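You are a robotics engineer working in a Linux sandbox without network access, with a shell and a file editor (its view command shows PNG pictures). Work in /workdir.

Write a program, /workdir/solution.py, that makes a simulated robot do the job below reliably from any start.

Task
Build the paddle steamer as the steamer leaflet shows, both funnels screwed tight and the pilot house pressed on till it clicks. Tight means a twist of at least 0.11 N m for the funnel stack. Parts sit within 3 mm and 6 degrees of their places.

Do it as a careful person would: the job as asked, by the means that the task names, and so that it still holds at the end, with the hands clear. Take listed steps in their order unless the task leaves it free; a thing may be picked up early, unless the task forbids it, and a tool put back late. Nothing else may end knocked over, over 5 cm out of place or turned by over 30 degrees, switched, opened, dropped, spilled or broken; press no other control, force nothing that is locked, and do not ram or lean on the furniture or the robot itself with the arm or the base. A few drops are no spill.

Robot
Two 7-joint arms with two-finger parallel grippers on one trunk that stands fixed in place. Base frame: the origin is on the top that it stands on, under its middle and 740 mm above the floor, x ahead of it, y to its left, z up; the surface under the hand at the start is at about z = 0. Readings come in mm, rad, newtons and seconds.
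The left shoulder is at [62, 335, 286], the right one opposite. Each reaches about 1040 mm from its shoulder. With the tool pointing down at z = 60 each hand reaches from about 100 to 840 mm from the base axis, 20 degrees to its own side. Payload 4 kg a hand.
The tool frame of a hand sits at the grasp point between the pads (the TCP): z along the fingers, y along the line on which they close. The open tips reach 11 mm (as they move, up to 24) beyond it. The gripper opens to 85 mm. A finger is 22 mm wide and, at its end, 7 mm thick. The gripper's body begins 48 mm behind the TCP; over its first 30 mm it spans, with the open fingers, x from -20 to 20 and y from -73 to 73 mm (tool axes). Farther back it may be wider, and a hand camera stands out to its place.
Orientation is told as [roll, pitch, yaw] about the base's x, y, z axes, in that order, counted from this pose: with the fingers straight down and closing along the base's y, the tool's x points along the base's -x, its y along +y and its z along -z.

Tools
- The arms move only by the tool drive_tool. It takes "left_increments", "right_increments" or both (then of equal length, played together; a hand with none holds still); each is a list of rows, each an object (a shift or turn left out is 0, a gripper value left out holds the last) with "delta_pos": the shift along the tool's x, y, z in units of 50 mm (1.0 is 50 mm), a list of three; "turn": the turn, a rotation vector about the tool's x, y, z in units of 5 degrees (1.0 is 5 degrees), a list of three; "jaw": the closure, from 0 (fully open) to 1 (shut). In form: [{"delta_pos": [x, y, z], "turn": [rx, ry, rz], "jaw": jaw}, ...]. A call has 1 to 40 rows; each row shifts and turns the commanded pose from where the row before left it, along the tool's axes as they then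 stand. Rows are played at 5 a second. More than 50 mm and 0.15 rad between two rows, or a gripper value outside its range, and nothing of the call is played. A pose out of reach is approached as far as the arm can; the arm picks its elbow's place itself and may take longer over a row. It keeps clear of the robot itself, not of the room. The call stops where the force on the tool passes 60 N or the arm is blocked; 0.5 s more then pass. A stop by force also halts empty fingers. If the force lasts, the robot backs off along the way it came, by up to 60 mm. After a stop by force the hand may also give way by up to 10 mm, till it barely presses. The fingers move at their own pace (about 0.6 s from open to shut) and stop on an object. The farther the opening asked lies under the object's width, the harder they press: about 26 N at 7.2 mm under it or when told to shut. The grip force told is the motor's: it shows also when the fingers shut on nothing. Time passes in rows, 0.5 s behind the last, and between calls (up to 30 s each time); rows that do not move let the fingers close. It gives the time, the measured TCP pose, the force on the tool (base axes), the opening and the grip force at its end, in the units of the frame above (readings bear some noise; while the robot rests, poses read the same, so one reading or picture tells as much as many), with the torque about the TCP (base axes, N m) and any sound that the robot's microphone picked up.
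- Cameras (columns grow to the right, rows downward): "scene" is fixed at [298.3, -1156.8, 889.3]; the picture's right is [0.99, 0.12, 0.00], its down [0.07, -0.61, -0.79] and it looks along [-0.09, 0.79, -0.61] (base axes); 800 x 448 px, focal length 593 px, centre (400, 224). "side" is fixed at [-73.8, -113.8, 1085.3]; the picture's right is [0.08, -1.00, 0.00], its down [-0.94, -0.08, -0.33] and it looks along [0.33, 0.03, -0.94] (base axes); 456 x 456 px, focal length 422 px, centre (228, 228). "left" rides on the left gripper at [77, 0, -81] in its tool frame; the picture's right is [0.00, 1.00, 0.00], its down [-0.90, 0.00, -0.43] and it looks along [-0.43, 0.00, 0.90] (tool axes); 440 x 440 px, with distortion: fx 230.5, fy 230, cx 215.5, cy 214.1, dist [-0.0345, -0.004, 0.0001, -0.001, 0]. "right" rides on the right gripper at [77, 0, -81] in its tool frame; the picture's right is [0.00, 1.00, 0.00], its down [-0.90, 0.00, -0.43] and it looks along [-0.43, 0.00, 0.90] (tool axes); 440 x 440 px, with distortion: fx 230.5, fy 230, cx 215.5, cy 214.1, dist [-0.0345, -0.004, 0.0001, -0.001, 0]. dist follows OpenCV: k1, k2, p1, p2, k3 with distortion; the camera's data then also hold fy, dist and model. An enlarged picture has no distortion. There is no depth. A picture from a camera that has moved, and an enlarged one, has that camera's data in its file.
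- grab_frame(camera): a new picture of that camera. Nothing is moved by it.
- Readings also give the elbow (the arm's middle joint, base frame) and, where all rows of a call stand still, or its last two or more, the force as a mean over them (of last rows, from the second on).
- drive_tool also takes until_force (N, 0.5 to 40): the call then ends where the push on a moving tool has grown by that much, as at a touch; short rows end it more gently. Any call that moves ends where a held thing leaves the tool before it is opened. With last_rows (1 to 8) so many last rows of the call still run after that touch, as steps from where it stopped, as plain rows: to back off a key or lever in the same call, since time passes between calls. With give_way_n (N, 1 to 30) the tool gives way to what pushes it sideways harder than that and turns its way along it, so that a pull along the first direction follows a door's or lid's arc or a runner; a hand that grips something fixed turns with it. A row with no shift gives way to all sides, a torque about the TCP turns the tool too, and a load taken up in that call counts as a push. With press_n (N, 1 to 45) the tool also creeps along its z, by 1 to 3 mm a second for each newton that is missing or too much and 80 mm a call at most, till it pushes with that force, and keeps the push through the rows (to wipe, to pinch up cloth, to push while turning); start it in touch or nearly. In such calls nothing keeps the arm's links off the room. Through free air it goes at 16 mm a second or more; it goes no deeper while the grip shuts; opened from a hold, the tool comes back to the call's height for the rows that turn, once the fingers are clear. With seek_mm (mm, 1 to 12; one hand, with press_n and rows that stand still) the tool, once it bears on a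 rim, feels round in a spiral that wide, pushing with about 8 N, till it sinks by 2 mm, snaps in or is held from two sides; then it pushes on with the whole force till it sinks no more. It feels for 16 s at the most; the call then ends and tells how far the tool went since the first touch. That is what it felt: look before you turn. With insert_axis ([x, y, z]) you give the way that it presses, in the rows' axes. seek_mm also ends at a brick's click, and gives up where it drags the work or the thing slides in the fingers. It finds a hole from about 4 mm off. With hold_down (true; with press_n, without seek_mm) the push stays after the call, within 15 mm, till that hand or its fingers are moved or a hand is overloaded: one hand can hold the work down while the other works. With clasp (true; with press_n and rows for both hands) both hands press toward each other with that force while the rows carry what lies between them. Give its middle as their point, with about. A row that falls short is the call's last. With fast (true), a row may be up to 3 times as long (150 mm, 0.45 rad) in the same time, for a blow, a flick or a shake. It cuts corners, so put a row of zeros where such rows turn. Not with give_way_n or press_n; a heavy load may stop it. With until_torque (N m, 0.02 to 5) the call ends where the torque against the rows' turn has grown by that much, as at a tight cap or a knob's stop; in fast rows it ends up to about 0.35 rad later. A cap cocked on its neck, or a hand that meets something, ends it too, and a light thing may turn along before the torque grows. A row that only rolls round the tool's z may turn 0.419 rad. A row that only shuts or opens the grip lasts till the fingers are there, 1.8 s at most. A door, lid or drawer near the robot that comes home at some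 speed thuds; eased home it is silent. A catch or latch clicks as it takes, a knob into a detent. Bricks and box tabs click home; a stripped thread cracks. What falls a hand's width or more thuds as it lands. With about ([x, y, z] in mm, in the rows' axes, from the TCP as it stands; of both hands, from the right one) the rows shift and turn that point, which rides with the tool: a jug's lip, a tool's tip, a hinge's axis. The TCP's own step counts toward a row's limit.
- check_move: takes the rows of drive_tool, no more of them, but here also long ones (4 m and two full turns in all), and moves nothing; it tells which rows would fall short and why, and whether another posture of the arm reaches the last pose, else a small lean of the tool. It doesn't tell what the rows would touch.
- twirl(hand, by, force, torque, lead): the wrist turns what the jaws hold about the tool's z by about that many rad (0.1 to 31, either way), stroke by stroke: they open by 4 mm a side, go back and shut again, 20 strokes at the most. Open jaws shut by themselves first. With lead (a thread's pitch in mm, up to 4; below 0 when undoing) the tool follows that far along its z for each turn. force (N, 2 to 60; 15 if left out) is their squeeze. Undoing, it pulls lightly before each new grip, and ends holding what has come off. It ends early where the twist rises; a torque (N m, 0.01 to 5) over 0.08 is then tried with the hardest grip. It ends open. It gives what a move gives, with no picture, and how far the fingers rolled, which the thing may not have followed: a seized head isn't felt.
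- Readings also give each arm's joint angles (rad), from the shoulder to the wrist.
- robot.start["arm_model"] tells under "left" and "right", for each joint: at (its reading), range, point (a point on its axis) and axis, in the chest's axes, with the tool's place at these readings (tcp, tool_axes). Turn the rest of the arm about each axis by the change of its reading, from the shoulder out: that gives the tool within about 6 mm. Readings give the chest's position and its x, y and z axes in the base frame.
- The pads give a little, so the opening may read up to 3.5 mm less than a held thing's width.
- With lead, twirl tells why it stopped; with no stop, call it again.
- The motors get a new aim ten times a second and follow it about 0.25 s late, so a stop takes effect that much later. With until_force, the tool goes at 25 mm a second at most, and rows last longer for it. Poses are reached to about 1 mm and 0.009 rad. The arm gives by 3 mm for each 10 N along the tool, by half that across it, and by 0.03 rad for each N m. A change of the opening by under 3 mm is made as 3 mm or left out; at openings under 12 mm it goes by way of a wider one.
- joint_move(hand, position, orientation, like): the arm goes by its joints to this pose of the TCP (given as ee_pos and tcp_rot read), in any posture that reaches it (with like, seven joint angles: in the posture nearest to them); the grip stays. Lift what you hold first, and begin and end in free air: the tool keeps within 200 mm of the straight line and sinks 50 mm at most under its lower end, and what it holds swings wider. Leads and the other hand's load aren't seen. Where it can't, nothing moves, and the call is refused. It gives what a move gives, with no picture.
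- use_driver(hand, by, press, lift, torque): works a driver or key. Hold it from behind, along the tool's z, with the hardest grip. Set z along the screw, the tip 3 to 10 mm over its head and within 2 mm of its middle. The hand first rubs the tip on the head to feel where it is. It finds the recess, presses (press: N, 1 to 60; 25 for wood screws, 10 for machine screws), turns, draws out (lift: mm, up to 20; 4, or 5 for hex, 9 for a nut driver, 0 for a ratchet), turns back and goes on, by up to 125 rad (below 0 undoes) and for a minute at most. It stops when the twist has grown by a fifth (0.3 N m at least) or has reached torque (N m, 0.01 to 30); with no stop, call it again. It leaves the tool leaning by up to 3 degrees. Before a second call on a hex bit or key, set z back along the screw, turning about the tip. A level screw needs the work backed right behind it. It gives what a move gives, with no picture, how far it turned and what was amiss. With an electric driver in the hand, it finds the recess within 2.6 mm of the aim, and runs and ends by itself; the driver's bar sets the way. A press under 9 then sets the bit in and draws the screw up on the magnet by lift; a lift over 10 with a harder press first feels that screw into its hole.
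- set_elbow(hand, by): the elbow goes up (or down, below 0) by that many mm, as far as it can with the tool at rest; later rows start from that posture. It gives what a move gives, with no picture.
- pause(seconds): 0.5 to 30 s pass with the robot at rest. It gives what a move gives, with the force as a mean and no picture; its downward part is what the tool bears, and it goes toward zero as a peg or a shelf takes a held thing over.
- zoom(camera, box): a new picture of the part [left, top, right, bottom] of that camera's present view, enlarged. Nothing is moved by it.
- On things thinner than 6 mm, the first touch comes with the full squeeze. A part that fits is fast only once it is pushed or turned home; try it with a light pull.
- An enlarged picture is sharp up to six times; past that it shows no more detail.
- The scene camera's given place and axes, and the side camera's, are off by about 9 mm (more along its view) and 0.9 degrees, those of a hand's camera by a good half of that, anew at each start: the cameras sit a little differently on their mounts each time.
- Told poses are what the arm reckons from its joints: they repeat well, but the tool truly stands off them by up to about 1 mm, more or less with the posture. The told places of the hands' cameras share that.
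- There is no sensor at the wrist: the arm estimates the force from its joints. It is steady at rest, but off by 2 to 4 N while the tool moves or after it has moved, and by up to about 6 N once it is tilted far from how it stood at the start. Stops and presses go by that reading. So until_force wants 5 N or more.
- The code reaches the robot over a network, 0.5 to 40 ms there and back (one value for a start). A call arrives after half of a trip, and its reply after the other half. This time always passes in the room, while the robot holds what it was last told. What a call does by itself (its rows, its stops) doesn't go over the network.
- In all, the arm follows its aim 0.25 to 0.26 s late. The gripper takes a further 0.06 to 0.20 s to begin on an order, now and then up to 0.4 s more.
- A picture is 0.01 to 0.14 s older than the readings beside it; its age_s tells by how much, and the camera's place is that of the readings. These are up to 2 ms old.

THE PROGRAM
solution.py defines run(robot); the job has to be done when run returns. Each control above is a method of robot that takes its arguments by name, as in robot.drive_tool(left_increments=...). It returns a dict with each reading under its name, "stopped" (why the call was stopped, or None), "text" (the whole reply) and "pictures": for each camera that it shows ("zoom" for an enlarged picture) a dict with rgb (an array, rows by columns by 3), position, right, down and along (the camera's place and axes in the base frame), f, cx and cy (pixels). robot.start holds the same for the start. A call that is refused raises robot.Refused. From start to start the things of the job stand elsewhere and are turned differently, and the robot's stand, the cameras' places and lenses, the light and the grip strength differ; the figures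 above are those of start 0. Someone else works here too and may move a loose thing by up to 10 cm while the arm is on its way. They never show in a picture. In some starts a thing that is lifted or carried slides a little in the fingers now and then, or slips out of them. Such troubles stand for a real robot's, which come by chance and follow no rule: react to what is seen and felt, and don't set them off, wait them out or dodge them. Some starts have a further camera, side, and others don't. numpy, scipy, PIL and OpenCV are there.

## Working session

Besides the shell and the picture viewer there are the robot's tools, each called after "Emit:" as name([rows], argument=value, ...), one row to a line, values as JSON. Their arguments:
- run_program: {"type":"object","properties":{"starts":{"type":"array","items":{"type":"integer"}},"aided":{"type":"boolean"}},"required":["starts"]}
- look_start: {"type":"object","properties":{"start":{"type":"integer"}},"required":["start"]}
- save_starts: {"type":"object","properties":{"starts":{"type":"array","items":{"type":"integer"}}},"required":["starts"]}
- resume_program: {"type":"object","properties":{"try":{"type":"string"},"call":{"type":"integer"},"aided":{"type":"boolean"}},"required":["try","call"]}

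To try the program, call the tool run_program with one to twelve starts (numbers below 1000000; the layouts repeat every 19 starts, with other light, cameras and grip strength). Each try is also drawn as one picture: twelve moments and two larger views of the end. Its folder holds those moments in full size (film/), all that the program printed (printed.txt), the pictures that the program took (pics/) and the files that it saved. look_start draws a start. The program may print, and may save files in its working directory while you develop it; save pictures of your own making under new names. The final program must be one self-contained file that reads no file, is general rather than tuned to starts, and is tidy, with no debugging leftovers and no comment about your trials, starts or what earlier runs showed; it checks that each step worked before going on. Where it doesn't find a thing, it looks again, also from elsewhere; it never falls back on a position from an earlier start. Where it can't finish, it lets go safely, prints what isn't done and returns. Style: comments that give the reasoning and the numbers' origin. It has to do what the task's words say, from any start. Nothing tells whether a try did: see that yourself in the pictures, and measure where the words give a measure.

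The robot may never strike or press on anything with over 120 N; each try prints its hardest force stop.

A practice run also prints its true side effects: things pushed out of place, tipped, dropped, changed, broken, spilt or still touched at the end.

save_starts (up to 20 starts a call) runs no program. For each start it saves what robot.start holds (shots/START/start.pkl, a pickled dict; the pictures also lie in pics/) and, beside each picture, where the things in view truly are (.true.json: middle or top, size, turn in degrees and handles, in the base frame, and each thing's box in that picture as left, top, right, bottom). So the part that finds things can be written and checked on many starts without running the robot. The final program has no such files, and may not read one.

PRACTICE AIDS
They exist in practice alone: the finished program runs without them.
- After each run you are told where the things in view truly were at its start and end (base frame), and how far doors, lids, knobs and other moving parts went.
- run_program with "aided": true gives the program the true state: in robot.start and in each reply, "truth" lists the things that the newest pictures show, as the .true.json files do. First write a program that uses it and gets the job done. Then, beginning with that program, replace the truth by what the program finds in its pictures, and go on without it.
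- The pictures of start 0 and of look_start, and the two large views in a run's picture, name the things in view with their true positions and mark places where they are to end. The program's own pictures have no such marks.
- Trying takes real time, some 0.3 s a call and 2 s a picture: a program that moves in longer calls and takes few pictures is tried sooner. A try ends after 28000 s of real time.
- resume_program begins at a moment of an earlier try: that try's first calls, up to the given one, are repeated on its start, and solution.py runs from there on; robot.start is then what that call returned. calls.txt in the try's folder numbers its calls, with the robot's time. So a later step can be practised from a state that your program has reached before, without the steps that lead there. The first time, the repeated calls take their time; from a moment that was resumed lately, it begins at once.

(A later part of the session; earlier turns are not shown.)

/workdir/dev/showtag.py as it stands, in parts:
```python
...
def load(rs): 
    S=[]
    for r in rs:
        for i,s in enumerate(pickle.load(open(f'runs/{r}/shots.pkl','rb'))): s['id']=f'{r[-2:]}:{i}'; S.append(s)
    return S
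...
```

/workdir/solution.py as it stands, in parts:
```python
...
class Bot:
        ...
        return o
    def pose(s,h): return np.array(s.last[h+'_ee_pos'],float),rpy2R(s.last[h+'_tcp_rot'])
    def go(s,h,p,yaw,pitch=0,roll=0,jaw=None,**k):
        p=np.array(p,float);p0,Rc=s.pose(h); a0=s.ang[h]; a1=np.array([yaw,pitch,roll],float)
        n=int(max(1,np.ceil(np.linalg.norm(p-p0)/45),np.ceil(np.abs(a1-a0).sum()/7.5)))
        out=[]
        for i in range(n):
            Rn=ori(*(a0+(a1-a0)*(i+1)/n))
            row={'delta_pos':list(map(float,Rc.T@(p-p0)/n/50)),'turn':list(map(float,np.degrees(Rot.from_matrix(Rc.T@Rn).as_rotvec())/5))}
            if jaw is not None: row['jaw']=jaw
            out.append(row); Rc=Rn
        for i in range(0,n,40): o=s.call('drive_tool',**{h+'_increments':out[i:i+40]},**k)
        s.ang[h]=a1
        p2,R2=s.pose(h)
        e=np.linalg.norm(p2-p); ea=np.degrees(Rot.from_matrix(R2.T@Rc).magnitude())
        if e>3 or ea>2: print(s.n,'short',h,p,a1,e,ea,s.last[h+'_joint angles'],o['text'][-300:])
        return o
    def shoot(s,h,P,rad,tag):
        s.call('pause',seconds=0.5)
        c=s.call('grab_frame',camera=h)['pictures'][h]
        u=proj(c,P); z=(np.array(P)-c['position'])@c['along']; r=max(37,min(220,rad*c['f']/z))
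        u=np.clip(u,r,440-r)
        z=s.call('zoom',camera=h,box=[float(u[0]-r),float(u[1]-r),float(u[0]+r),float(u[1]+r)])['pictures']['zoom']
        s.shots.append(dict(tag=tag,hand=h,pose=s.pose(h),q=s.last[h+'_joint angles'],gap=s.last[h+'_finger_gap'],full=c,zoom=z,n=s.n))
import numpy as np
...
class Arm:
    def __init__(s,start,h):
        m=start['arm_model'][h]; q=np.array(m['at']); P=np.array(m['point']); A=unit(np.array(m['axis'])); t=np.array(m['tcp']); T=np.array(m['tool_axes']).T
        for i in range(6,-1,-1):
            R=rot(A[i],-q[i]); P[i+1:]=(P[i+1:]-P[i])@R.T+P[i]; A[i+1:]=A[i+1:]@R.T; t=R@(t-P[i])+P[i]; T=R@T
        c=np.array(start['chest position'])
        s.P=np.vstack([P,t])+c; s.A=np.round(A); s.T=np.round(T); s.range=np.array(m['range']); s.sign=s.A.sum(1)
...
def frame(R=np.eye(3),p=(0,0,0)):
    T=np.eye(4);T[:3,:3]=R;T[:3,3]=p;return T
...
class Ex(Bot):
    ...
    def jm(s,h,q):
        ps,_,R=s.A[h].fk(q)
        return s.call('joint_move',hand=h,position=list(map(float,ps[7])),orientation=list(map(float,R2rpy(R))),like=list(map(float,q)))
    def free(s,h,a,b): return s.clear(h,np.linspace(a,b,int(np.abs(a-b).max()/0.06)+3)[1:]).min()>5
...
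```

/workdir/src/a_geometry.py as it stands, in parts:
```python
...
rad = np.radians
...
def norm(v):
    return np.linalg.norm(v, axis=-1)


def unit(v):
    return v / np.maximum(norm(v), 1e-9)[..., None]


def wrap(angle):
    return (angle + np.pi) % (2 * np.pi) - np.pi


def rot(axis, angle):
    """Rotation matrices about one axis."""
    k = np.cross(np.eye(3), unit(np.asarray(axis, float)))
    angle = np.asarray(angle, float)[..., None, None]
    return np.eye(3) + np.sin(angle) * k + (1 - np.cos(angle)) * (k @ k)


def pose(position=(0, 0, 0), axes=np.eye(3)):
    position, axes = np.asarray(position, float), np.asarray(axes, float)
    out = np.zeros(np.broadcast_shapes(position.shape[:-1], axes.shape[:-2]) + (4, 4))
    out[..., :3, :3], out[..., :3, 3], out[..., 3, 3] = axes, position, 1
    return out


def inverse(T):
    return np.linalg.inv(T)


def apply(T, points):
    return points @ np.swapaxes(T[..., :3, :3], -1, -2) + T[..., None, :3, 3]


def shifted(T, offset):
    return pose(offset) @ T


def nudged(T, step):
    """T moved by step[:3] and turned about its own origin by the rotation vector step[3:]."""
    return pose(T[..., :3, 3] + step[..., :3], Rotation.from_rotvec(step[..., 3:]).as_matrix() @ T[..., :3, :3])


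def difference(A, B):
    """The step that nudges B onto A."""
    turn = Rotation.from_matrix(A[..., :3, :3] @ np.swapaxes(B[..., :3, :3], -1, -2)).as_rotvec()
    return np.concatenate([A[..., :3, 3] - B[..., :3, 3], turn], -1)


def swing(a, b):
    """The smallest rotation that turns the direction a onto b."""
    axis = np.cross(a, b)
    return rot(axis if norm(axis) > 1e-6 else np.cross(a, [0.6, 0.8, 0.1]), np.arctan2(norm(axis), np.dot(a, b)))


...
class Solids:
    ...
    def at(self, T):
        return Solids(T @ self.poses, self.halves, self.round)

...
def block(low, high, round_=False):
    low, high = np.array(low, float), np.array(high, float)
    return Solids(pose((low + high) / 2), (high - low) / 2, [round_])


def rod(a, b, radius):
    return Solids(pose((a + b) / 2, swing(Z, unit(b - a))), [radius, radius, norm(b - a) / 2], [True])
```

View /workdir/v/a.png

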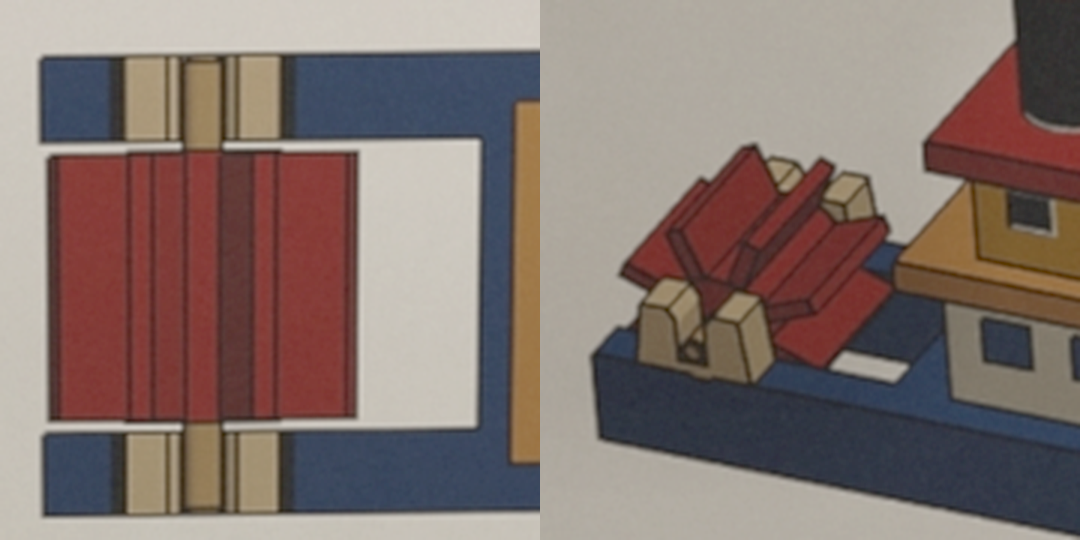

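```bash
cd /workdir; cat > src/e_arm.py <<'E'

# ----------------------------------------------------------------------------------------------
# The robot: kinematics, the room that it takes up, and its moves.
# ----------------------------------------------------------------------------------------------

TOOL_DOWN = np.diag([-1.0, 1.0, -1.0])  # the tool's axes at roll = pitch = yaw = 0
CAMERA_MOUNT = pose([77, 0, -81], np.c_[Y, unit(np.array([-0.9, 0, -0.43])), unit(np.array([-0.43, 0, 0.9]))])
FULL_OPEN = 85.0
SWIVELS = rad([0, -20, 20, -42, 42, -68, 68])  # the elbow's places to choose from; 0 is straight up
ELBOW_UP = np.array([0, 0.3, 0, 1.5, 0, 1.0, 0])
PARKED = np.array([0, -0.5, 0, 1.1, 0, 1.5, 0])  # folded up above its own foot, out of the other's way
LIMIT_MARGIN = 0.09  # rad kept from every joint's end


class Trouble(Exception):
    """A step did not go as planned; the caller looks again and tries anew."""


def tip_reach(gap):
    """How far the finger tips stand beyond the TCP: they swing on 57 mm links, from 11 mm (open) to 24."""
    return 24 - 57.15 + np.sqrt(57.15 ** 2 - (np.asarray(gap) / 2 - 5.3) ** 2)


def finger_balls(gap):
    """Rows (x, y, z, radius) in the tool frame. A pad is 22 x 37 mm and 7 thick at its end, 13 farther up."""
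    tip, rows = tip_reach(gap), []
    for side in (-1, 1):
        for x in (-11, 0, 11):
            rows += [(x, side * (gap / 2 + y), tip, 0) for y in (0, 7)]
            rows += [(x, side * (gap / 2 + y), tip - z, 0) for y in (0, 13) for z in (7, 17, 27, 36)]
        knuckle, elbow = np.array([side * (gap / 2 + 16), tip - 49]), np.array([side * (48 + gap / 8), -62 - gap / 8])
        rows += [(x, *(knuckle + (elbow - knuckle) * t), 14) for x in (-5, 5) for t in (0, 0.5, 1)]
    return np.array(rows, float)


# Palm, gripper body and wrist, plug box, camera with its bracket, and the wrist's housing.
BODY_BALLS = np.array([(0, y, -68, 20) for y in (-20, 0, 20)] + [(0, 0, z, 40) for z in (-112, -140, -175, -210, -250)]
                      + [(-40, 0, -88, 22), (-40, 0, -104, 22), (81, 0, -95, 24), (50, 0, -110, 15),
                         (58, 22, -165, 32), (58, -22, -165, 32)], float)
LINK_RADII = np.array([52, 52, 52, 60, 70, 55, 48, 45, 48, 58.0])  # five balls on each of upper arm and forearm


def hand_balls(gap):
    return np.vstack([finger_balls(gap), BODY_BALLS])


def hand_screen(gap):
    """The hand as its own camera sees it, a little enlarged."""
    tip = tip_reach(gap)
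    screen = block([-23, -42, -100], [23, 42, -46])
    for side in (-1, 1):
        for x, inner, outer, z0, z1 in ((12, -0.5, 14.5, -38, 0.7), (20, -4, 32, -62, -36), (20, -30, 34, -90, -56)):
            ys = sorted([side * (gap / 2 + inner), side * (gap / 2 + outer)])
            screen += block([-x, ys[0], tip + z0], [x, ys[1], tip + z1])
    return screen


class Arm:
    """One arm: its model from robot.start, its latest readings and its camera's calibration."""

    def __init__(self, start, name):
        self.name = name
        model = start["arm_model"][name]
        points = np.vstack([model["point"], model["tcp"]])
        axes, tool = unit(np.array(model["axis"])), np.array(model["tool_axes"]).T
        for i in reversed(range(7)):  # turn the model back to all joints at zero: the arm stands straight up
            back = rot(axes[i], -model["at"][i])
            points[i + 1:] = (points[i + 1:] - points[i]) @ back.T + points[i]
            axes[i + 1:], tool = axes[i + 1:] @ back.T, back @ tool
        self.points, self.axes, self.tool_axes = points + start["chest position"], np.round(axes), np.round(tool)
        self.low, self.high = np.array(model["range"]).T
        self.shoulder = np.array([*self.points[0, :2], self.points[1, 2]])
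        self.side = np.sign(self.shoulder[1])
        self.foot = rod(self.shoulder * [1, 1, 0], self.shoulder, 50)
        self.column = self.foot + rod(self.shoulder - 70 * Z, self.shoulder + 50 * Z, 72)
        self.camera_error = np.zeros(6)
        self.load = np.zeros((0, 4))  # balls on the part that the hand holds, in the tool frame
        self.read(start)

    def read(self, reply):
        if self.name + "_ee_pos" in reply:
            turn = Rotation.from_euler("xyz", reply[self.name + "_tcp_rot"]).as_matrix()
            self.tool = pose(reply[self.name + "_ee_pos"], turn @ TOOL_DOWN)
            self.joints = np.array(reply[self.name + "_joint angles"], float)
            self.gap = float(np.clip(reply[self.name + "_finger_gap"], 0, FULL_OPEN))
            self.force = np.array(reply[self.name + "_force"], float)
            self.moment = np.array(reply[self.name + "_moment"], float)

    def forward(self, q):
        """A point on each joint, the joints' axes and the tool's pose."""
        turn, points, axes = np.eye(3), [np.broadcast_to(self.points[0], q.shape[:-1] + (3,))], []
        for i in range(7):
            turn = turn @ rot(self.axes[i], q[..., i])
            axes.append(turn @ self.axes[i])
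            points.append(points[-1] + turn @ (self.points[i + 1] - self.points[i]))
        return np.stack(points[:7], -2), np.stack(axes, -2), pose(points[7], turn @ self.tool_axes)

    def solve(self, tool, swivel):
        """Joint angles in closed form, leaving out the links' few mm of side offset. NaN: out of reach."""
        upper, fore, hand = np.diff(self.points[[1, 3, 5, 7], 2])
        line = tool[..., :3, 3] - hand * tool[..., :3, 2] - self.shoulder
        length, line = norm(line), unit(line)
        bend = np.arccos(np.clip((length ** 2 - upper ** 2 - fore ** 2) / (2 * upper * fore), -1, 1))
        lift = np.arctan2(fore * np.sin(bend), upper + fore * np.cos(bend))[..., None]
        aside = unit(np.cross(Z, line))
        out = np.cos(swivel)[..., None] * np.cross(line, aside) + np.sin(swivel)[..., None] * aside
        z, y = line * np.cos(lift) + out * np.sin(lift), np.cross(out, line)
        shoulder = np.stack([np.cross(y, z), y, z], -1)
        wrist = np.swapaxes(shoulder @ rot(Y, bend), -1, -2) @ tool[..., :3, :3] @ self.tool_axes.T
        signs = self.axes.sum(1)

        def angles(m, joints):  # z-y-z angles; of the two solutions the one whose first joint is turned less
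            t = np.stack([np.arctan2(m[..., 1, 2], m[..., 0, 2]), np.arccos(np.clip(m[..., 2, 2], -1, 1)),
                          np.arctan2(m[..., 2, 1], -m[..., 2, 0])], -1)
            flip = np.abs(t[..., :1]) > np.where(t[..., 1:2] > 0.6, 2.4, np.pi / 2)
            return np.where(flip, wrap(t * [1, -1, 1] + [np.pi, 0, np.pi]), t) * signs[joints]

        bend = np.where(bend > 0.25, bend, np.nan) + 0 * swivel
        return np.concatenate([angles(shoulder, slice(0, 3)), bend[..., None], angles(wrist, slice(4, 7))], -1)

    def follow(self, q, tool, steps=5):
        """The posture near q that puts the tool at a pose (damped least squares)."""
        for _ in range(steps):
            points, axes, now = self.forward(q)
            rows = np.concatenate([np.cross(axes, now[..., None, :3, 3] - points) / 300, axes], -1)
            error = difference(tool, now) / [300, 300, 300, 1, 1, 1]
            normal = np.swapaxes(rows, -1, -2) @ rows + 1e-4 * np.eye(6)
            q = q + np.clip((rows @ np.linalg.solve(normal, error[..., None]))[..., 0], -0.4, 0.4)
        return q

    def slack(self, q):
        return np.minimum(q - self.low, self.high - q).min(-1)

    def link_balls(self, points):
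        t = np.linspace(0.2, 1, 5)[:, None]
        return np.concatenate([points[..., [a], :] * (1 - t) + points[..., [b], :] * t for a, b in ((1, 3), (3, 5))], -2)

    def body(self):
        """The arm as it stands now, as an obstacle for the other one."""
        p, tool = self.forward(self.joints)[0], self.tool
        reach = max([tip_reach(self.gap), *(self.load[:, 2] + self.load[:, 3])])
        return (self.column + rod(p[1], p[3] + 60 * unit(p[3] - p[1]), 72) + rod(p[3], p[5] + 55 * unit(p[5] - p[3]), 62)
                + rod(p[5], tool[:3, 3] - 130 * tool[:3, 2], 52)
                + (block([-58, -55, -200], [102, 55, -72]) + block([-22, -75, -90], [22, 75, reach])).at(tool))

    def hand_clearance(self, tool, balls, solids):
        return (solids + self.column).clearance(apply(tool, balls[:, :3]), balls[:, 3]).min(-1)

    def link_clearance(self, q, solids):
        """Clearance of upper arm and forearm from the solids, and of the hand from its own upper arm."""
        points, _, tool = self.forward(q)
        links = self.link_balls(points)
        own = norm(apply(tool, BODY_BALLS[:, :3])[..., None, :] - links[..., None, :5, :])
        own = (own - BODY_BALLS[:, 3:] - LINK_RADII[:5]).min((-1, -2))
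        return np.minimum(solids.clearance(links, LINK_RADII).min(-1), own)

    def postures(self, strokes, solids, start=None):
        """For each stroke (tool poses along a short straight move) the best posture at its first pose, and
        a cost that counts joint travel, swivel and nearness to limits; infinite where there is none."""
        start = self.joints if start is None else start
        q = self.solve(strokes[:, None], SWIVELS[:, None])
        with np.errstate(invalid="ignore"):
            slack = self.slack(q).min(-1)
            good = (slack > LIMIT_MARGIN) & (np.abs(q - q[:, :, :1]).max((-1, -2)) < 1.0)
        cost = np.full(good.shape, np.inf)
        if good.any():
            room = self.link_clearance(q[good], solids).min(-1)
            travel = np.abs(q[:, :, 0] - np.reshape(start, (-1, 1, 7)))[good].max(-1)
            straight_wrist = np.maximum(0.35 - np.abs(q[good][..., 5]).min(-1), 0)
            cost[good] = np.where(room > 15, 0.25 * travel + 0.3 * np.abs(SWIVELS * good)[good] + 3 * straight_wrist
                                  + 3 * np.maximum(0.3 - slack[good], 0) + (40 - np.minimum(room, 40)) / 50, np.inf)
        best, rows = cost.argmin(1), np.arange(len(strokes))
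        return q[rows, best, 0], cost[rows, best]

    def route(self, goal, solids):
        """Postures to pass, with straight lines in joint space between them, or None."""
        balls = np.vstack([hand_balls(self.gap), self.load])

        def clearance(q):
            return np.minimum(self.link_clearance(q, solids), self.hand_clearance(self.forward(q)[2], balls, solids))

        ends = np.array([self.joints, goal])
        end_room, known = clearance(ends), {}

        def free(a, b):
            if (a.tobytes(), b.tobytes()) not in known:
                q = np.linspace(a, b, int(np.abs(a - b).max() / 0.035) + 3)
                # Ask for 25 mm, but less close to an end that has less itself.
                wanted = np.minimum(25, (end_room - 2 + 40 * np.abs(q[:, None] - ends).max(-1)).min(-1))
                known[a.tobytes(), b.tobytes()] = bool((clearance(q) > wanted).all())
            return known[a.tobytes(), b.tobytes()]

        def stops(q):
            tool = self.forward(q)[2]
            back = [shifted(tool, way) for way in (60 * Z, 150 * Z, -90 * tool[:3, 2], [-80, 0, 200])]
            heading = np.arctan2(*(tool[:3, 3] - self.shoulder)[1::-1]) * self.axes[0, 2]
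            found = [*self.follow(np.tile(q, (4, 1)), np.array(back), 8), np.r_[heading, -0.2, 0, 1.75, 0, 1.3, q[6]],
                     np.r_[PARKED[:6], q[6]]]
            return [[]] + [[stop] for stop in found if self.slack(stop) > LIMIT_MARGIN]

        routes = [[self.joints, *a, *b, goal] for a in stops(self.joints) for b in stops(goal)]
        for route in sorted(routes, key=lambda r: (np.abs(np.diff(r, axis=0)).max(1) + 0.3).sum()):
            if all(free(a, b) for a, b in zip(route, route[1:])):
                return route[1:]
        return None


class Robot:
    """The robot's controls, with poses in the base frame."""

    def __init__(self, robot):
        self.robot = robot
        self.arms = [Arm(robot.start, name) for name in ("left", "right")]

    def other(self, arm):
        return self.arms[arm is self.arms[0]]

    def call(self, control, **arguments):
        try:
            reply = getattr(self.robot, control)(**arguments)
        except self.robot.Refused as refusal:
            raise Trouble(f"{control} was refused: {refusal}") from None
        for arm in self.arms:
            arm.read(reply)
        return reply

    def swing_to(self, arm, goal):
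        """Along a straight line in joint space. Long lines go in parts, so that joint_move, which keeps
        the tool near a straight line in space, has no cause to take another way."""
        while True:
            q = np.linspace(arm.joints, goal, 21)
            path = arm.forward(q)[2][:, :3, 3]
            last = 20
            while last > 2 and (norm(path[:last + 1] - np.linspace(path[0], path[last], last + 1)).max() > 110
                                or path[:last + 1, 2].min() < min(path[0, 2], path[last, 2]) - 30):
                last -= 2
            tool = arm.forward(q[last])[2]
            angles = Rotation.from_matrix(tool[:3, :3] @ TOOL_DOWN).as_euler("xyz")
            reply = self.call("joint_move", hand=arm.name, position=tool[:3, 3].tolist(), orientation=angles.tolist(),
                              like=q[last].tolist())
            if reply["stopped"] or norm(arm.tool[:3, 3] - tool[:3, 3]) > 6:
                raise Trouble(f"the {arm.name} arm was stopped on its way: {reply['stopped']}")
            if last == 20:
                return

    def drive(self, arm, *tools, step=20.0, gap=None, **options):
        """Straight through the given tool poses, by step mm a row."""
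        rows, now = [], arm.tool
        for tool in tools:
            change, start = difference(tool, now), now
            count = int(max(norm(change[:3]) / step, norm(change[3:]) / 0.1)) + 1
            for k in range(1, count + 1):
                following = nudged(start, change * k / count)
                move = inverse(now) @ following
                rows.append({"delta_pos": (move[:3, 3] / 50).tolist(),
                             "turn": (Rotation.from_matrix(move[:3, :3]).as_rotvec(degrees=True) / 5).tolist()})
                now = following
        if gap is not None:
            rows[0]["jaw"] = float(np.clip(1 - gap / FULL_OPEN, 0, 1))
        for first in range(0, len(rows), 40):
            reply = self.call("drive_tool", **{arm.name + "_increments": rows[first:first + 40]}, **options)
            if reply["stopped"]:
                break
        return reply

    def jaws(self, arm, gap):
        jaw = float(np.clip(1 - gap / FULL_OPEN, 0, 1))
        return self.call("drive_tool", **{arm.name + "_increments": [{"jaw": jaw}]})

E
cat > dev/collect.py <<'E'
import pickle,time
def run(robot):
    R=Robot(robot);T=robot.start['truth'];shots=[]
    d=[t for t in T if t['name']=='tower leaflet'][0]['centre'][1]+275
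    hull=[t for t in T if t['name']=='steamer hull'][0];Th=pose([*hull['centre'][:2],0],rot(Z,rad(hull['yaw'])))
    Rl=rot(Y,rad(27))
    room=block([-900,-2000,-100],[2000,2000,115])+block([-900,550+d,0],[2000,2000,2000])+block([660,-2000,0],[2000,2000,2000])+block([-900,-2000,0],[2000,-640+d,200])+rod(np.array([0,0,0.]),np.array([-200,0,800.]),45)
    lx=[t for t in T if t['name']=='tower leaflet'][0]['centre'][0]-115
    room+=block([0,-2000,0],[200,2000,300]).at(pose([lx,0,0],Rl))
    def go(a,q):
        r=a.route(q,room+R.other(a).body())
        if r is None: raise Trouble('no route')
        for x in r: R.swing_to(a,x)
    def to(a,tools,extra=0):
        S=room+R.other(a).body();q,c=a.postures(tools[:,None],S);c=c+extra+np.where(a.hand_clearance(tools,hand_balls(85),S)>15,0,np.inf)
        for i in np.argsort(c)[:4]:
            if c[i]<np.inf:
                try: go(a,a.follow(q[i],tools[i]));return True
                except Trouble as e: print(e)
        print('no pose')
    def snap(a,box,tag):
        z=R.call('zoom',camera=a.name,box=[float(x) for x in box])['pictures']['zoom']
        shots.append(dict(tag=tag,hand=a.name,pose=(a.tool[:3,3],a.tool[:3,:3]),q=a.joints,gap=a.gap,zoom=z))
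    def snapat(a,P,r,tag):
        p=apply(inverse(a.tool@CAMERA_MOUNT),P[None])[0];u=p[:2]/p[2]*230+215;r=np.clip(r*230/p[2],37,220);u=np.clip(u,r,440-r);snap(a,[*(u-r),*(u+r)],tag)
    for a in R.arms:
        R.drive(a,shifted(a.tool,[-30,0,60]),step=45)
    for a in R.arms: go(a,np.r_[PARKED[:6],a.joints[6]*.5])
    for a in R.arms:
        for y in ((430+d*.7,180+d*.6) if a.side>0 else (-450+d*.8,-170+d*.7)):
            tools=np.array([pose([330,y,370],rot(Z,rad(180))@rot(Y,rad(p))@TOOL_DOWN) for p in (0,8)])
            if to(a,tools,np.array([0,1.])):
                snap(a,[0,0,440,440],'wide')
                for b in ([0,30,220,250],[220,30,440,250]): snap(a,b,'tile')
        for k,(az,el) in enumerate(((0,88),(90,58),(180,58),(270,58))):
            c=apply(Th,np.array([[0,0,40.]]))[0];az=rad(az+hull['yaw']);v=np.array([np.cos(rad(el))*np.cos(az),np.cos(rad(el))*np.sin(az),np.sin(rad(el))])
            tools=np.array([pose(c+v*270,swing(Z,-v)@rot(Z,r)@rot(X,-.2))@inverse(CAMERA_MOUNT) for r in rad(np.arange(0,360,30))])
            want=[0,-1.5,0,1.5][k]
            q=a.solve(tools,np.zeros(len(tools)))
            if to(a,tools,np.nan_to_num(np.abs(q[:,6]-want))):
                for x in (-100,0,100): snapat(a,apply(Th,np.array([[x,0,40.]]))[0],70,'hull')
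        if hull['centre'][0]>305:
            goal=shifted(a.tool,[3,4,20]);out=[]
            for k in range(5):
                R.drive(a,goal);out.append(difference(a.tool,goal)*[1,1,1,57,57,57])
            for k in range(2):
                R.drive(a,a.tool);out.append(difference(a.tool,goal)*[1,1,1,57,57,57])
            print(np.round(out,2))
        go(a,np.r_[PARKED[:6],a.joints[6]*.5])
    pickle.dump(shots,open('shots.pkl','wb'))
E
cat src/a_geometry.py src/e_arm.py dev/collect.py > solution.py
```

```text
(no output)
```

Emit:
run_program(starts=[19,20,28], aided=true)

```text
start 19: the program ran to its end; ended at 87 s after 70 calls; force stops 0; side effects: none; picture: runs/007_start19/film.png
truly, at the start (base frame, mm): steamer hull middle [313.0, -46.0, 54.0], turned -171.0 degrees; saloon block middle [179.0, 346.0, 24.0], turned -79.0 degrees; promenade deck middle [300.0, 271.0, 21.0], turned -93.0 degrees; berth block middle [211.0, -451.0, 22.0], turned -110.0 degrees; steamer roof middle [313.0, -361.0, 26.0], turned -95.0 degrees; paddle wheel middle [419.0, 279.0, 33.0], turned 34.0 degrees; toy barrel middle [330.0, 400.0, 24.0], turned -171.0 degrees; toy barrel middle [201.0, 228.0, 24.0], turned -26.0 degrees; toy flagstaff middle [328.0, -252.0, 44.0], turned -172.0 degrees; funnel stack middle [274.0, -229.0, 20.0], turned 165.0 degrees; funnel stack middle [436.0, -267.0, 21.0], turned 160.0 degrees; pilot house middle [346.0, -515.0, 14.0], turned -161.0 degrees; steamer leaflet middle [604.0, 185.0, 133.0], turned -90.0 degrees; tower leaflet middle [604.0, -275.0, 133.0], turned -90.0 degrees; fittings board middle [319.0, -357.0, 9.0], turned -95.0 degrees; long notched log middle [477.0, -751.0, 145.0], turned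 -90.0 degrees
truly, at the end (base frame, mm): steamer hull middle [313.0, -46.0, 54.0], turned -171.0 degrees; saloon block middle [179.0, 346.0, 24.0], turned -79.0 degrees; promenade deck middle [300.0, 271.0, 21.0], turned -93.0 degrees; berth block middle [211.0, -451.0, 22.0], turned -110.0 degrees; steamer roof middle [313.0, -361.0, 26.0], turned -95.0 degrees; paddle wheel middle [419.0, 279.0, 33.0], turned 34.0 degrees; toy barrel middle [330.0, 400.0, 24.0], turned -171.0 degrees; toy barrel middle [201.0, 228.0, 24.0], turned -26.0 degrees; toy flagstaff middle [328.0, -252.0, 44.0], turned -172.0 degrees; funnel stack middle [274.0, -229.0, 20.0], turned 165.0 degrees; funnel stack middle [436.0, -267.0, 21.0], turned 160.0 degrees; pilot house middle [346.0, -515.0, 14.0], turned -161.0 degrees
[[-0.4  -0.4   0.3   0.08  0.06 -0.06]
 [-0.5  -0.5   0.2  -0.07  0.09  0.06]
 [ 0.8   0.    0.1  -0.07  0.09  0.06]
 [-0.7  -0.2  -1.3   0.04  0.1  -0.  ]
 [ 0.4   1.3   1.    0.12 -0.41  0.03]
 [ 0.3   1.2   0.9   0.16 -0.38  0.  ]
 [ 0.3   1.2   0.9   0.16 -0.38  0.  ]]
[[-0.3  -0.2   0.4   0.08 -0.08  0.02]
 [-0.3  -0.2  -0.6   0.    0.    0.  ]
 [ 0.8   0.    0.2   0.    0.    0.  ]
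 [-0.4  -0.1   0.1   0.    0.    0.  ]
 [-0.3  -0.1   0.2   0.    0.    0.  ]
 [-0.3  -0.1   0.1   0.    0.    0.  ]
 [-0.3  -0.1   0.1   0.    0.    0.  ]]

start 20: the program ran to its end; ended at 73 s after 56 calls; force stops 0; side effects: none; picture: runs/007_start20/film.png
truly, at the start (base frame, mm): steamer hull middle [267.0, 79.0, 54.0], turned -157.0 degrees; saloon block middle [211.0, 309.0, 24.0], turned -164.0 degrees; promenade deck middle [336.0, 375.0, 21.0], turned -89.0 degrees; berth block middle [175.0, -340.0, 20.0], turned -98.0 degrees; steamer roof middle [324.0, -290.0, 26.0], turned -94.0 degrees; paddle wheel middle [384.0, 605.0, 24.0], turned -106.0 degrees; toy barrel middle [416.0, 403.0, 24.0], turned 167.0 degrees; toy barrel middle [436.0, 354.0, 24.0], turned 99.0 degrees; toy flagstaff middle [374.0, -163.0, 44.0], turned -7.0 degrees; funnel stack middle [246.0, -399.0, 20.0], turned 154.0 degrees; funnel stack middle [250.0, -187.0, 21.0], turned -158.0 degrees; pilot house middle [369.0, -404.0, 24.0], turned 13.0 degrees; tower leaflet middle [604.0, -175.0, 133.0], turned -90.0 degrees; fittings board middle [329.0, -286.0, 9.0], turned -94.0 degrees; steamer leaflet middle [600.0, 309.0, 133.0], turned -91.0 degrees; long notched log middle [477.0, -651.0, 145.0], turned -90.0 degrees
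truly, at the end (base frame, mm): steamer hull middle [267.0, 79.0, 54.0], turned -157.0 degrees; saloon block middle [211.0, 309.0, 24.0], turned -164.0 degrees; promenade deck middle [336.0, 375.0, 21.0], turned -89.0 degrees; berth block middle [175.0, -340.0, 20.0], turned -98.0 degrees; steamer roof middle [324.0, -290.0, 26.0], turned -94.0 degrees; paddle wheel middle [384.0, 605.0, 24.0], turned -106.0 degrees; toy barrel middle [416.0, 403.0, 24.0], turned 167.0 degrees; toy barrel middle [436.0, 354.0, 24.0], turned 99.0 degrees; toy flagstaff middle [374.0, -163.0, 44.0], turned -7.0 degrees; funnel stack middle [246.0, -399.0, 20.0], turned 154.0 degrees; funnel stack middle [250.0, -187.0, 21.0], turned -158.0 degrees; pilot house middle [369.0, -404.0, 24.0], turned 13.0 degrees

start 28: the program ran to its end; ended at 84 s after 69 calls; force stops 0; side effects: none; picture: runs/007_start28/film.png
truly, at the start (base frame, mm): steamer hull middle [324.0, 146.0, 54.0], turned -148.0 degrees; saloon block middle [177.0, 514.0, 24.0], turned 17.0 degrees; promenade deck middle [313.0, 466.0, 21.0], turned -82.0 degrees; berth block middle [186.0, -127.0, 22.0], turned 2.0 degrees; steamer roof middle [308.0, -125.0, 26.0], turned 104.0 degrees; paddle wheel middle [397.0, 540.0, 33.0], turned 143.0 degrees; toy barrel middle [200.0, 422.0, 24.0], turned -40.0 degrees; toy barrel middle [371.0, 357.0, 24.0], turned 48.0 degrees; toy flagstaff middle [254.0, 6.0, 5.0], turned 168.0 degrees; funnel stack middle [267.0, -352.0, 12.0], turned 49.0 degrees; funnel stack middle [385.0, -156.0, 21.0], turned 179.0 degrees; pilot house middle [410.0, -331.0, 14.0], turned -8.0 degrees; steamer leaflet middle [604.0, 385.0, 133.0], turned -90.0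 degrees; deck board middle [317.0, 469.0, 9.0], turned -82.0 degrees; fittings board middle [325.0, -165.0, 9.0], turned -90.0 degrees; tower leaflet middle [604.0, -75.0, 133.0], turned -90.0 degrees
truly, at the end (base frame, mm): steamer hull middle [324.0, 146.0, 54.0], turned -148.0 degrees; saloon block middle [177.0, 514.0, 24.0], turned 17.0 degrees; promenade deck middle [313.0, 466.0, 21.0], turned -82.0 degrees; berth block middle [186.0, -127.0, 22.0], turned 2.0 degrees; steamer roof middle [308.0, -125.0, 26.0], turned 104.0 degrees; paddle wheel middle [397.0, 540.0, 33.0], turned 143.0 degrees; toy barrel middle [200.0, 422.0, 24.0], turned -40.0 degrees; toy barrel middle [371.0, 357.0, 24.0], turned 48.0 degrees; toy flagstaff middle [254.0, 6.0, 5.0], turned 168.0 degrees; funnel stack middle [267.0, -352.0, 12.0], turned 49.0 degrees; funnel stack middle [385.0, -156.0, 21.0], turned 179.0 degrees; pilot house middle [410.0, -331.0, 14.0], turned -8.0 degrees
[[ 0.3  -0.3   0.    0.1  -0.05 -0.09]
 [ 0.2  -0.3   0.    0.1  -0.05 -0.09]
 [ 0.2  -0.4  -0.1   0.1  -0.05 -0.09]
 [-0.4   0.6  -0.1   0.1  -0.05 -0.09]
 [ 0.3  -0.2  -0.3  -0.33  0.22  0.42]
 [ 0.1  -0.3  -0.3  -0.33  0.22  0.42]
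 [ 0.1  -0.3  -0.3  -0.33  0.22  0.42]]
[[-0.1  -0.2  -0.2  -0.14 -0.29 -0.18]
 [-0.1  -0.3   0.1  -0.   -0.2  -0.18]
 [ 0.4   0.7  -0.1   0.2   0.21  0.27]
 [-0.1   0.    0.   -0.   -0.2  -0.18]
 [-0.1  -0.1  -0.3  -0.05 -0.23 -0.18]
 [-0.1  -0.1  -0.2  -0.   -0.2  -0.18]
 [-0.1  -0.1  -0.1  -0.05 -0.23 -0.18]]
```

```bash
cd /workdir && ls -la . src dev runs v | head -150
```

```text
.:
total 64
drwxr-xr-x  9 agent agent  4096 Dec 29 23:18 .
drwxr-xr-x 22 root  root   4096 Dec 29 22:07 ..
drwxr-xr-x  2 agent agent  4096 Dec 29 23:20 dev
drwxr-xr-x  2 agent agent  4096 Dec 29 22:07 pics
drwxr-xr-x 11 agent agent  4096 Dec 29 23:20 runs
drwxr-xr-x 21 agent agent  4096 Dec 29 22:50 shots
-rw-r--r--  1 agent agent 23652 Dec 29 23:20 solution.py
drwxr-xr-x  2 agent agent  4096 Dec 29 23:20 src
drwxr-xr-x  3 agent agent  4096 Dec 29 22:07 start0
drwxr-xr-x  2 agent agent  4096 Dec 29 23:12 v

dev:
total 112
drwxr-xr-x 2 agent agent  4096 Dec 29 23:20 .
drwxr-xr-x 9 agent agent  4096 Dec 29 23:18 ..
-rw-r--r-- 1 agent agent  1418 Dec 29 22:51 base0.py
-rw-r--r-- 1 agent agent  2362 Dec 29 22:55 base1.py
-rw-r--r-- 1 agent agent  3115 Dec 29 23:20 collect.py
-rw-r--r-- 1 agent agent  4714 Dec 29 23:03 explore_lib.py
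-rw-r--r-- 1 agent agent  1349 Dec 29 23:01 handview.py
-rw-r--r-- 1 agent agent  2619 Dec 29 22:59 kin.py
-rw-r--r-- 1 agent agent   619 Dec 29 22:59 kin0.py
-rw-r--r-- 1 agent agent   400 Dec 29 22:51 list.py
-rw-r--r-- 1 agent agent   554 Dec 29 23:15 m1.py
-rw-r--r-- 1 agent agent 19062 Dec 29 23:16 m2.pkl
-rw-r--r-- 1 agent agent  1365 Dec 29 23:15 m2.py
-rw-r--r-- 1 agent agent  7790 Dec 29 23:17 m3.pkl
-rw-r--r-- 1 agent agent  2034 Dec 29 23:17 m3.py
-rw-r--r-- 1 agent agent  6506 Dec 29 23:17 meas.py
-rw-r--r-- 1 agent agent  3159 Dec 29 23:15 meas_models.py
-rw-r--r-- 1 agent agent   428 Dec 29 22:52 mont.py
-rw-r--r-- 1 agent agent  1150 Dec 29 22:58 ortho.py
-rw-r--r-- 1 agent agent  1067 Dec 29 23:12 rect.py
-rw-r--r-- 1 agent agent   917 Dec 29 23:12 showtag.py

runs:
total 44
drwxr-xr-x 11 agent agent 4096 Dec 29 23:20 .
drwxr-xr-x  9 agent agent 4096 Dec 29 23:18 ..
drwxr-xr-x  4 agent agent 4096 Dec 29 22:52 002_start0
drwxr-xr-x  4 agent agent 4096 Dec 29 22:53 003_start0
drwxr-xr-x  4 agent agent 4096 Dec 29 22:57 004_start0
drwxr-xr-x  4 agent agent 4096 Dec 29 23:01 005_start18
drwxr-xr-x  4 agent agent 4096 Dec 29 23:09 006_start18
drwxr-xr-x  4 agent agent 4096 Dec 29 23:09 006_start9
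drwxr-xr-x  4 agent agent 4096 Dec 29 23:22 007_start19
drwxr-xr-x  4 agent agent 4096 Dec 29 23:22 007_start20
drwxr-xr-x  4 agent agent 4096 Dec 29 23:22 007_start28

src:
total 44
drwxr-xr-x 2 agent agent  4096 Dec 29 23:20 .
drwxr-xr-x 9 agent agent  4096 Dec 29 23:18 ..
-rw-r--r-- 1 agent agent  5965 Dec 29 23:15 a_geometry.py
-rw-r--r-- 1 agent agent  8808 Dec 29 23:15 b_shape.py
-rw-r--r-- 1 agent agent 14572 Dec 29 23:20 e_arm.py

v:
total 12904
drwxr-xr-x 2 agent agent    4096 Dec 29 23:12 .
drwxr-xr-x 9 agent agent    4096 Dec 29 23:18 ..
-rw-r--r-- 1 agent agent  389441 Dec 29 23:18 a.png
-rw-r--r-- 1 agent agent 2794960 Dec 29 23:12 b.png
-rw-r--r-- 1 agent agent 3068579 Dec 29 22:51 scenes0.png
-rw-r--r-- 1 agent agent 3264943 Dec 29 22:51 scenes1.png
-rw-r--r-- 1 agent agent 3131170 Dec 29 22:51 scenes2.png
-rw-r--r-- 1 agent agent  537441 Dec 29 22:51 scenes3.png
```

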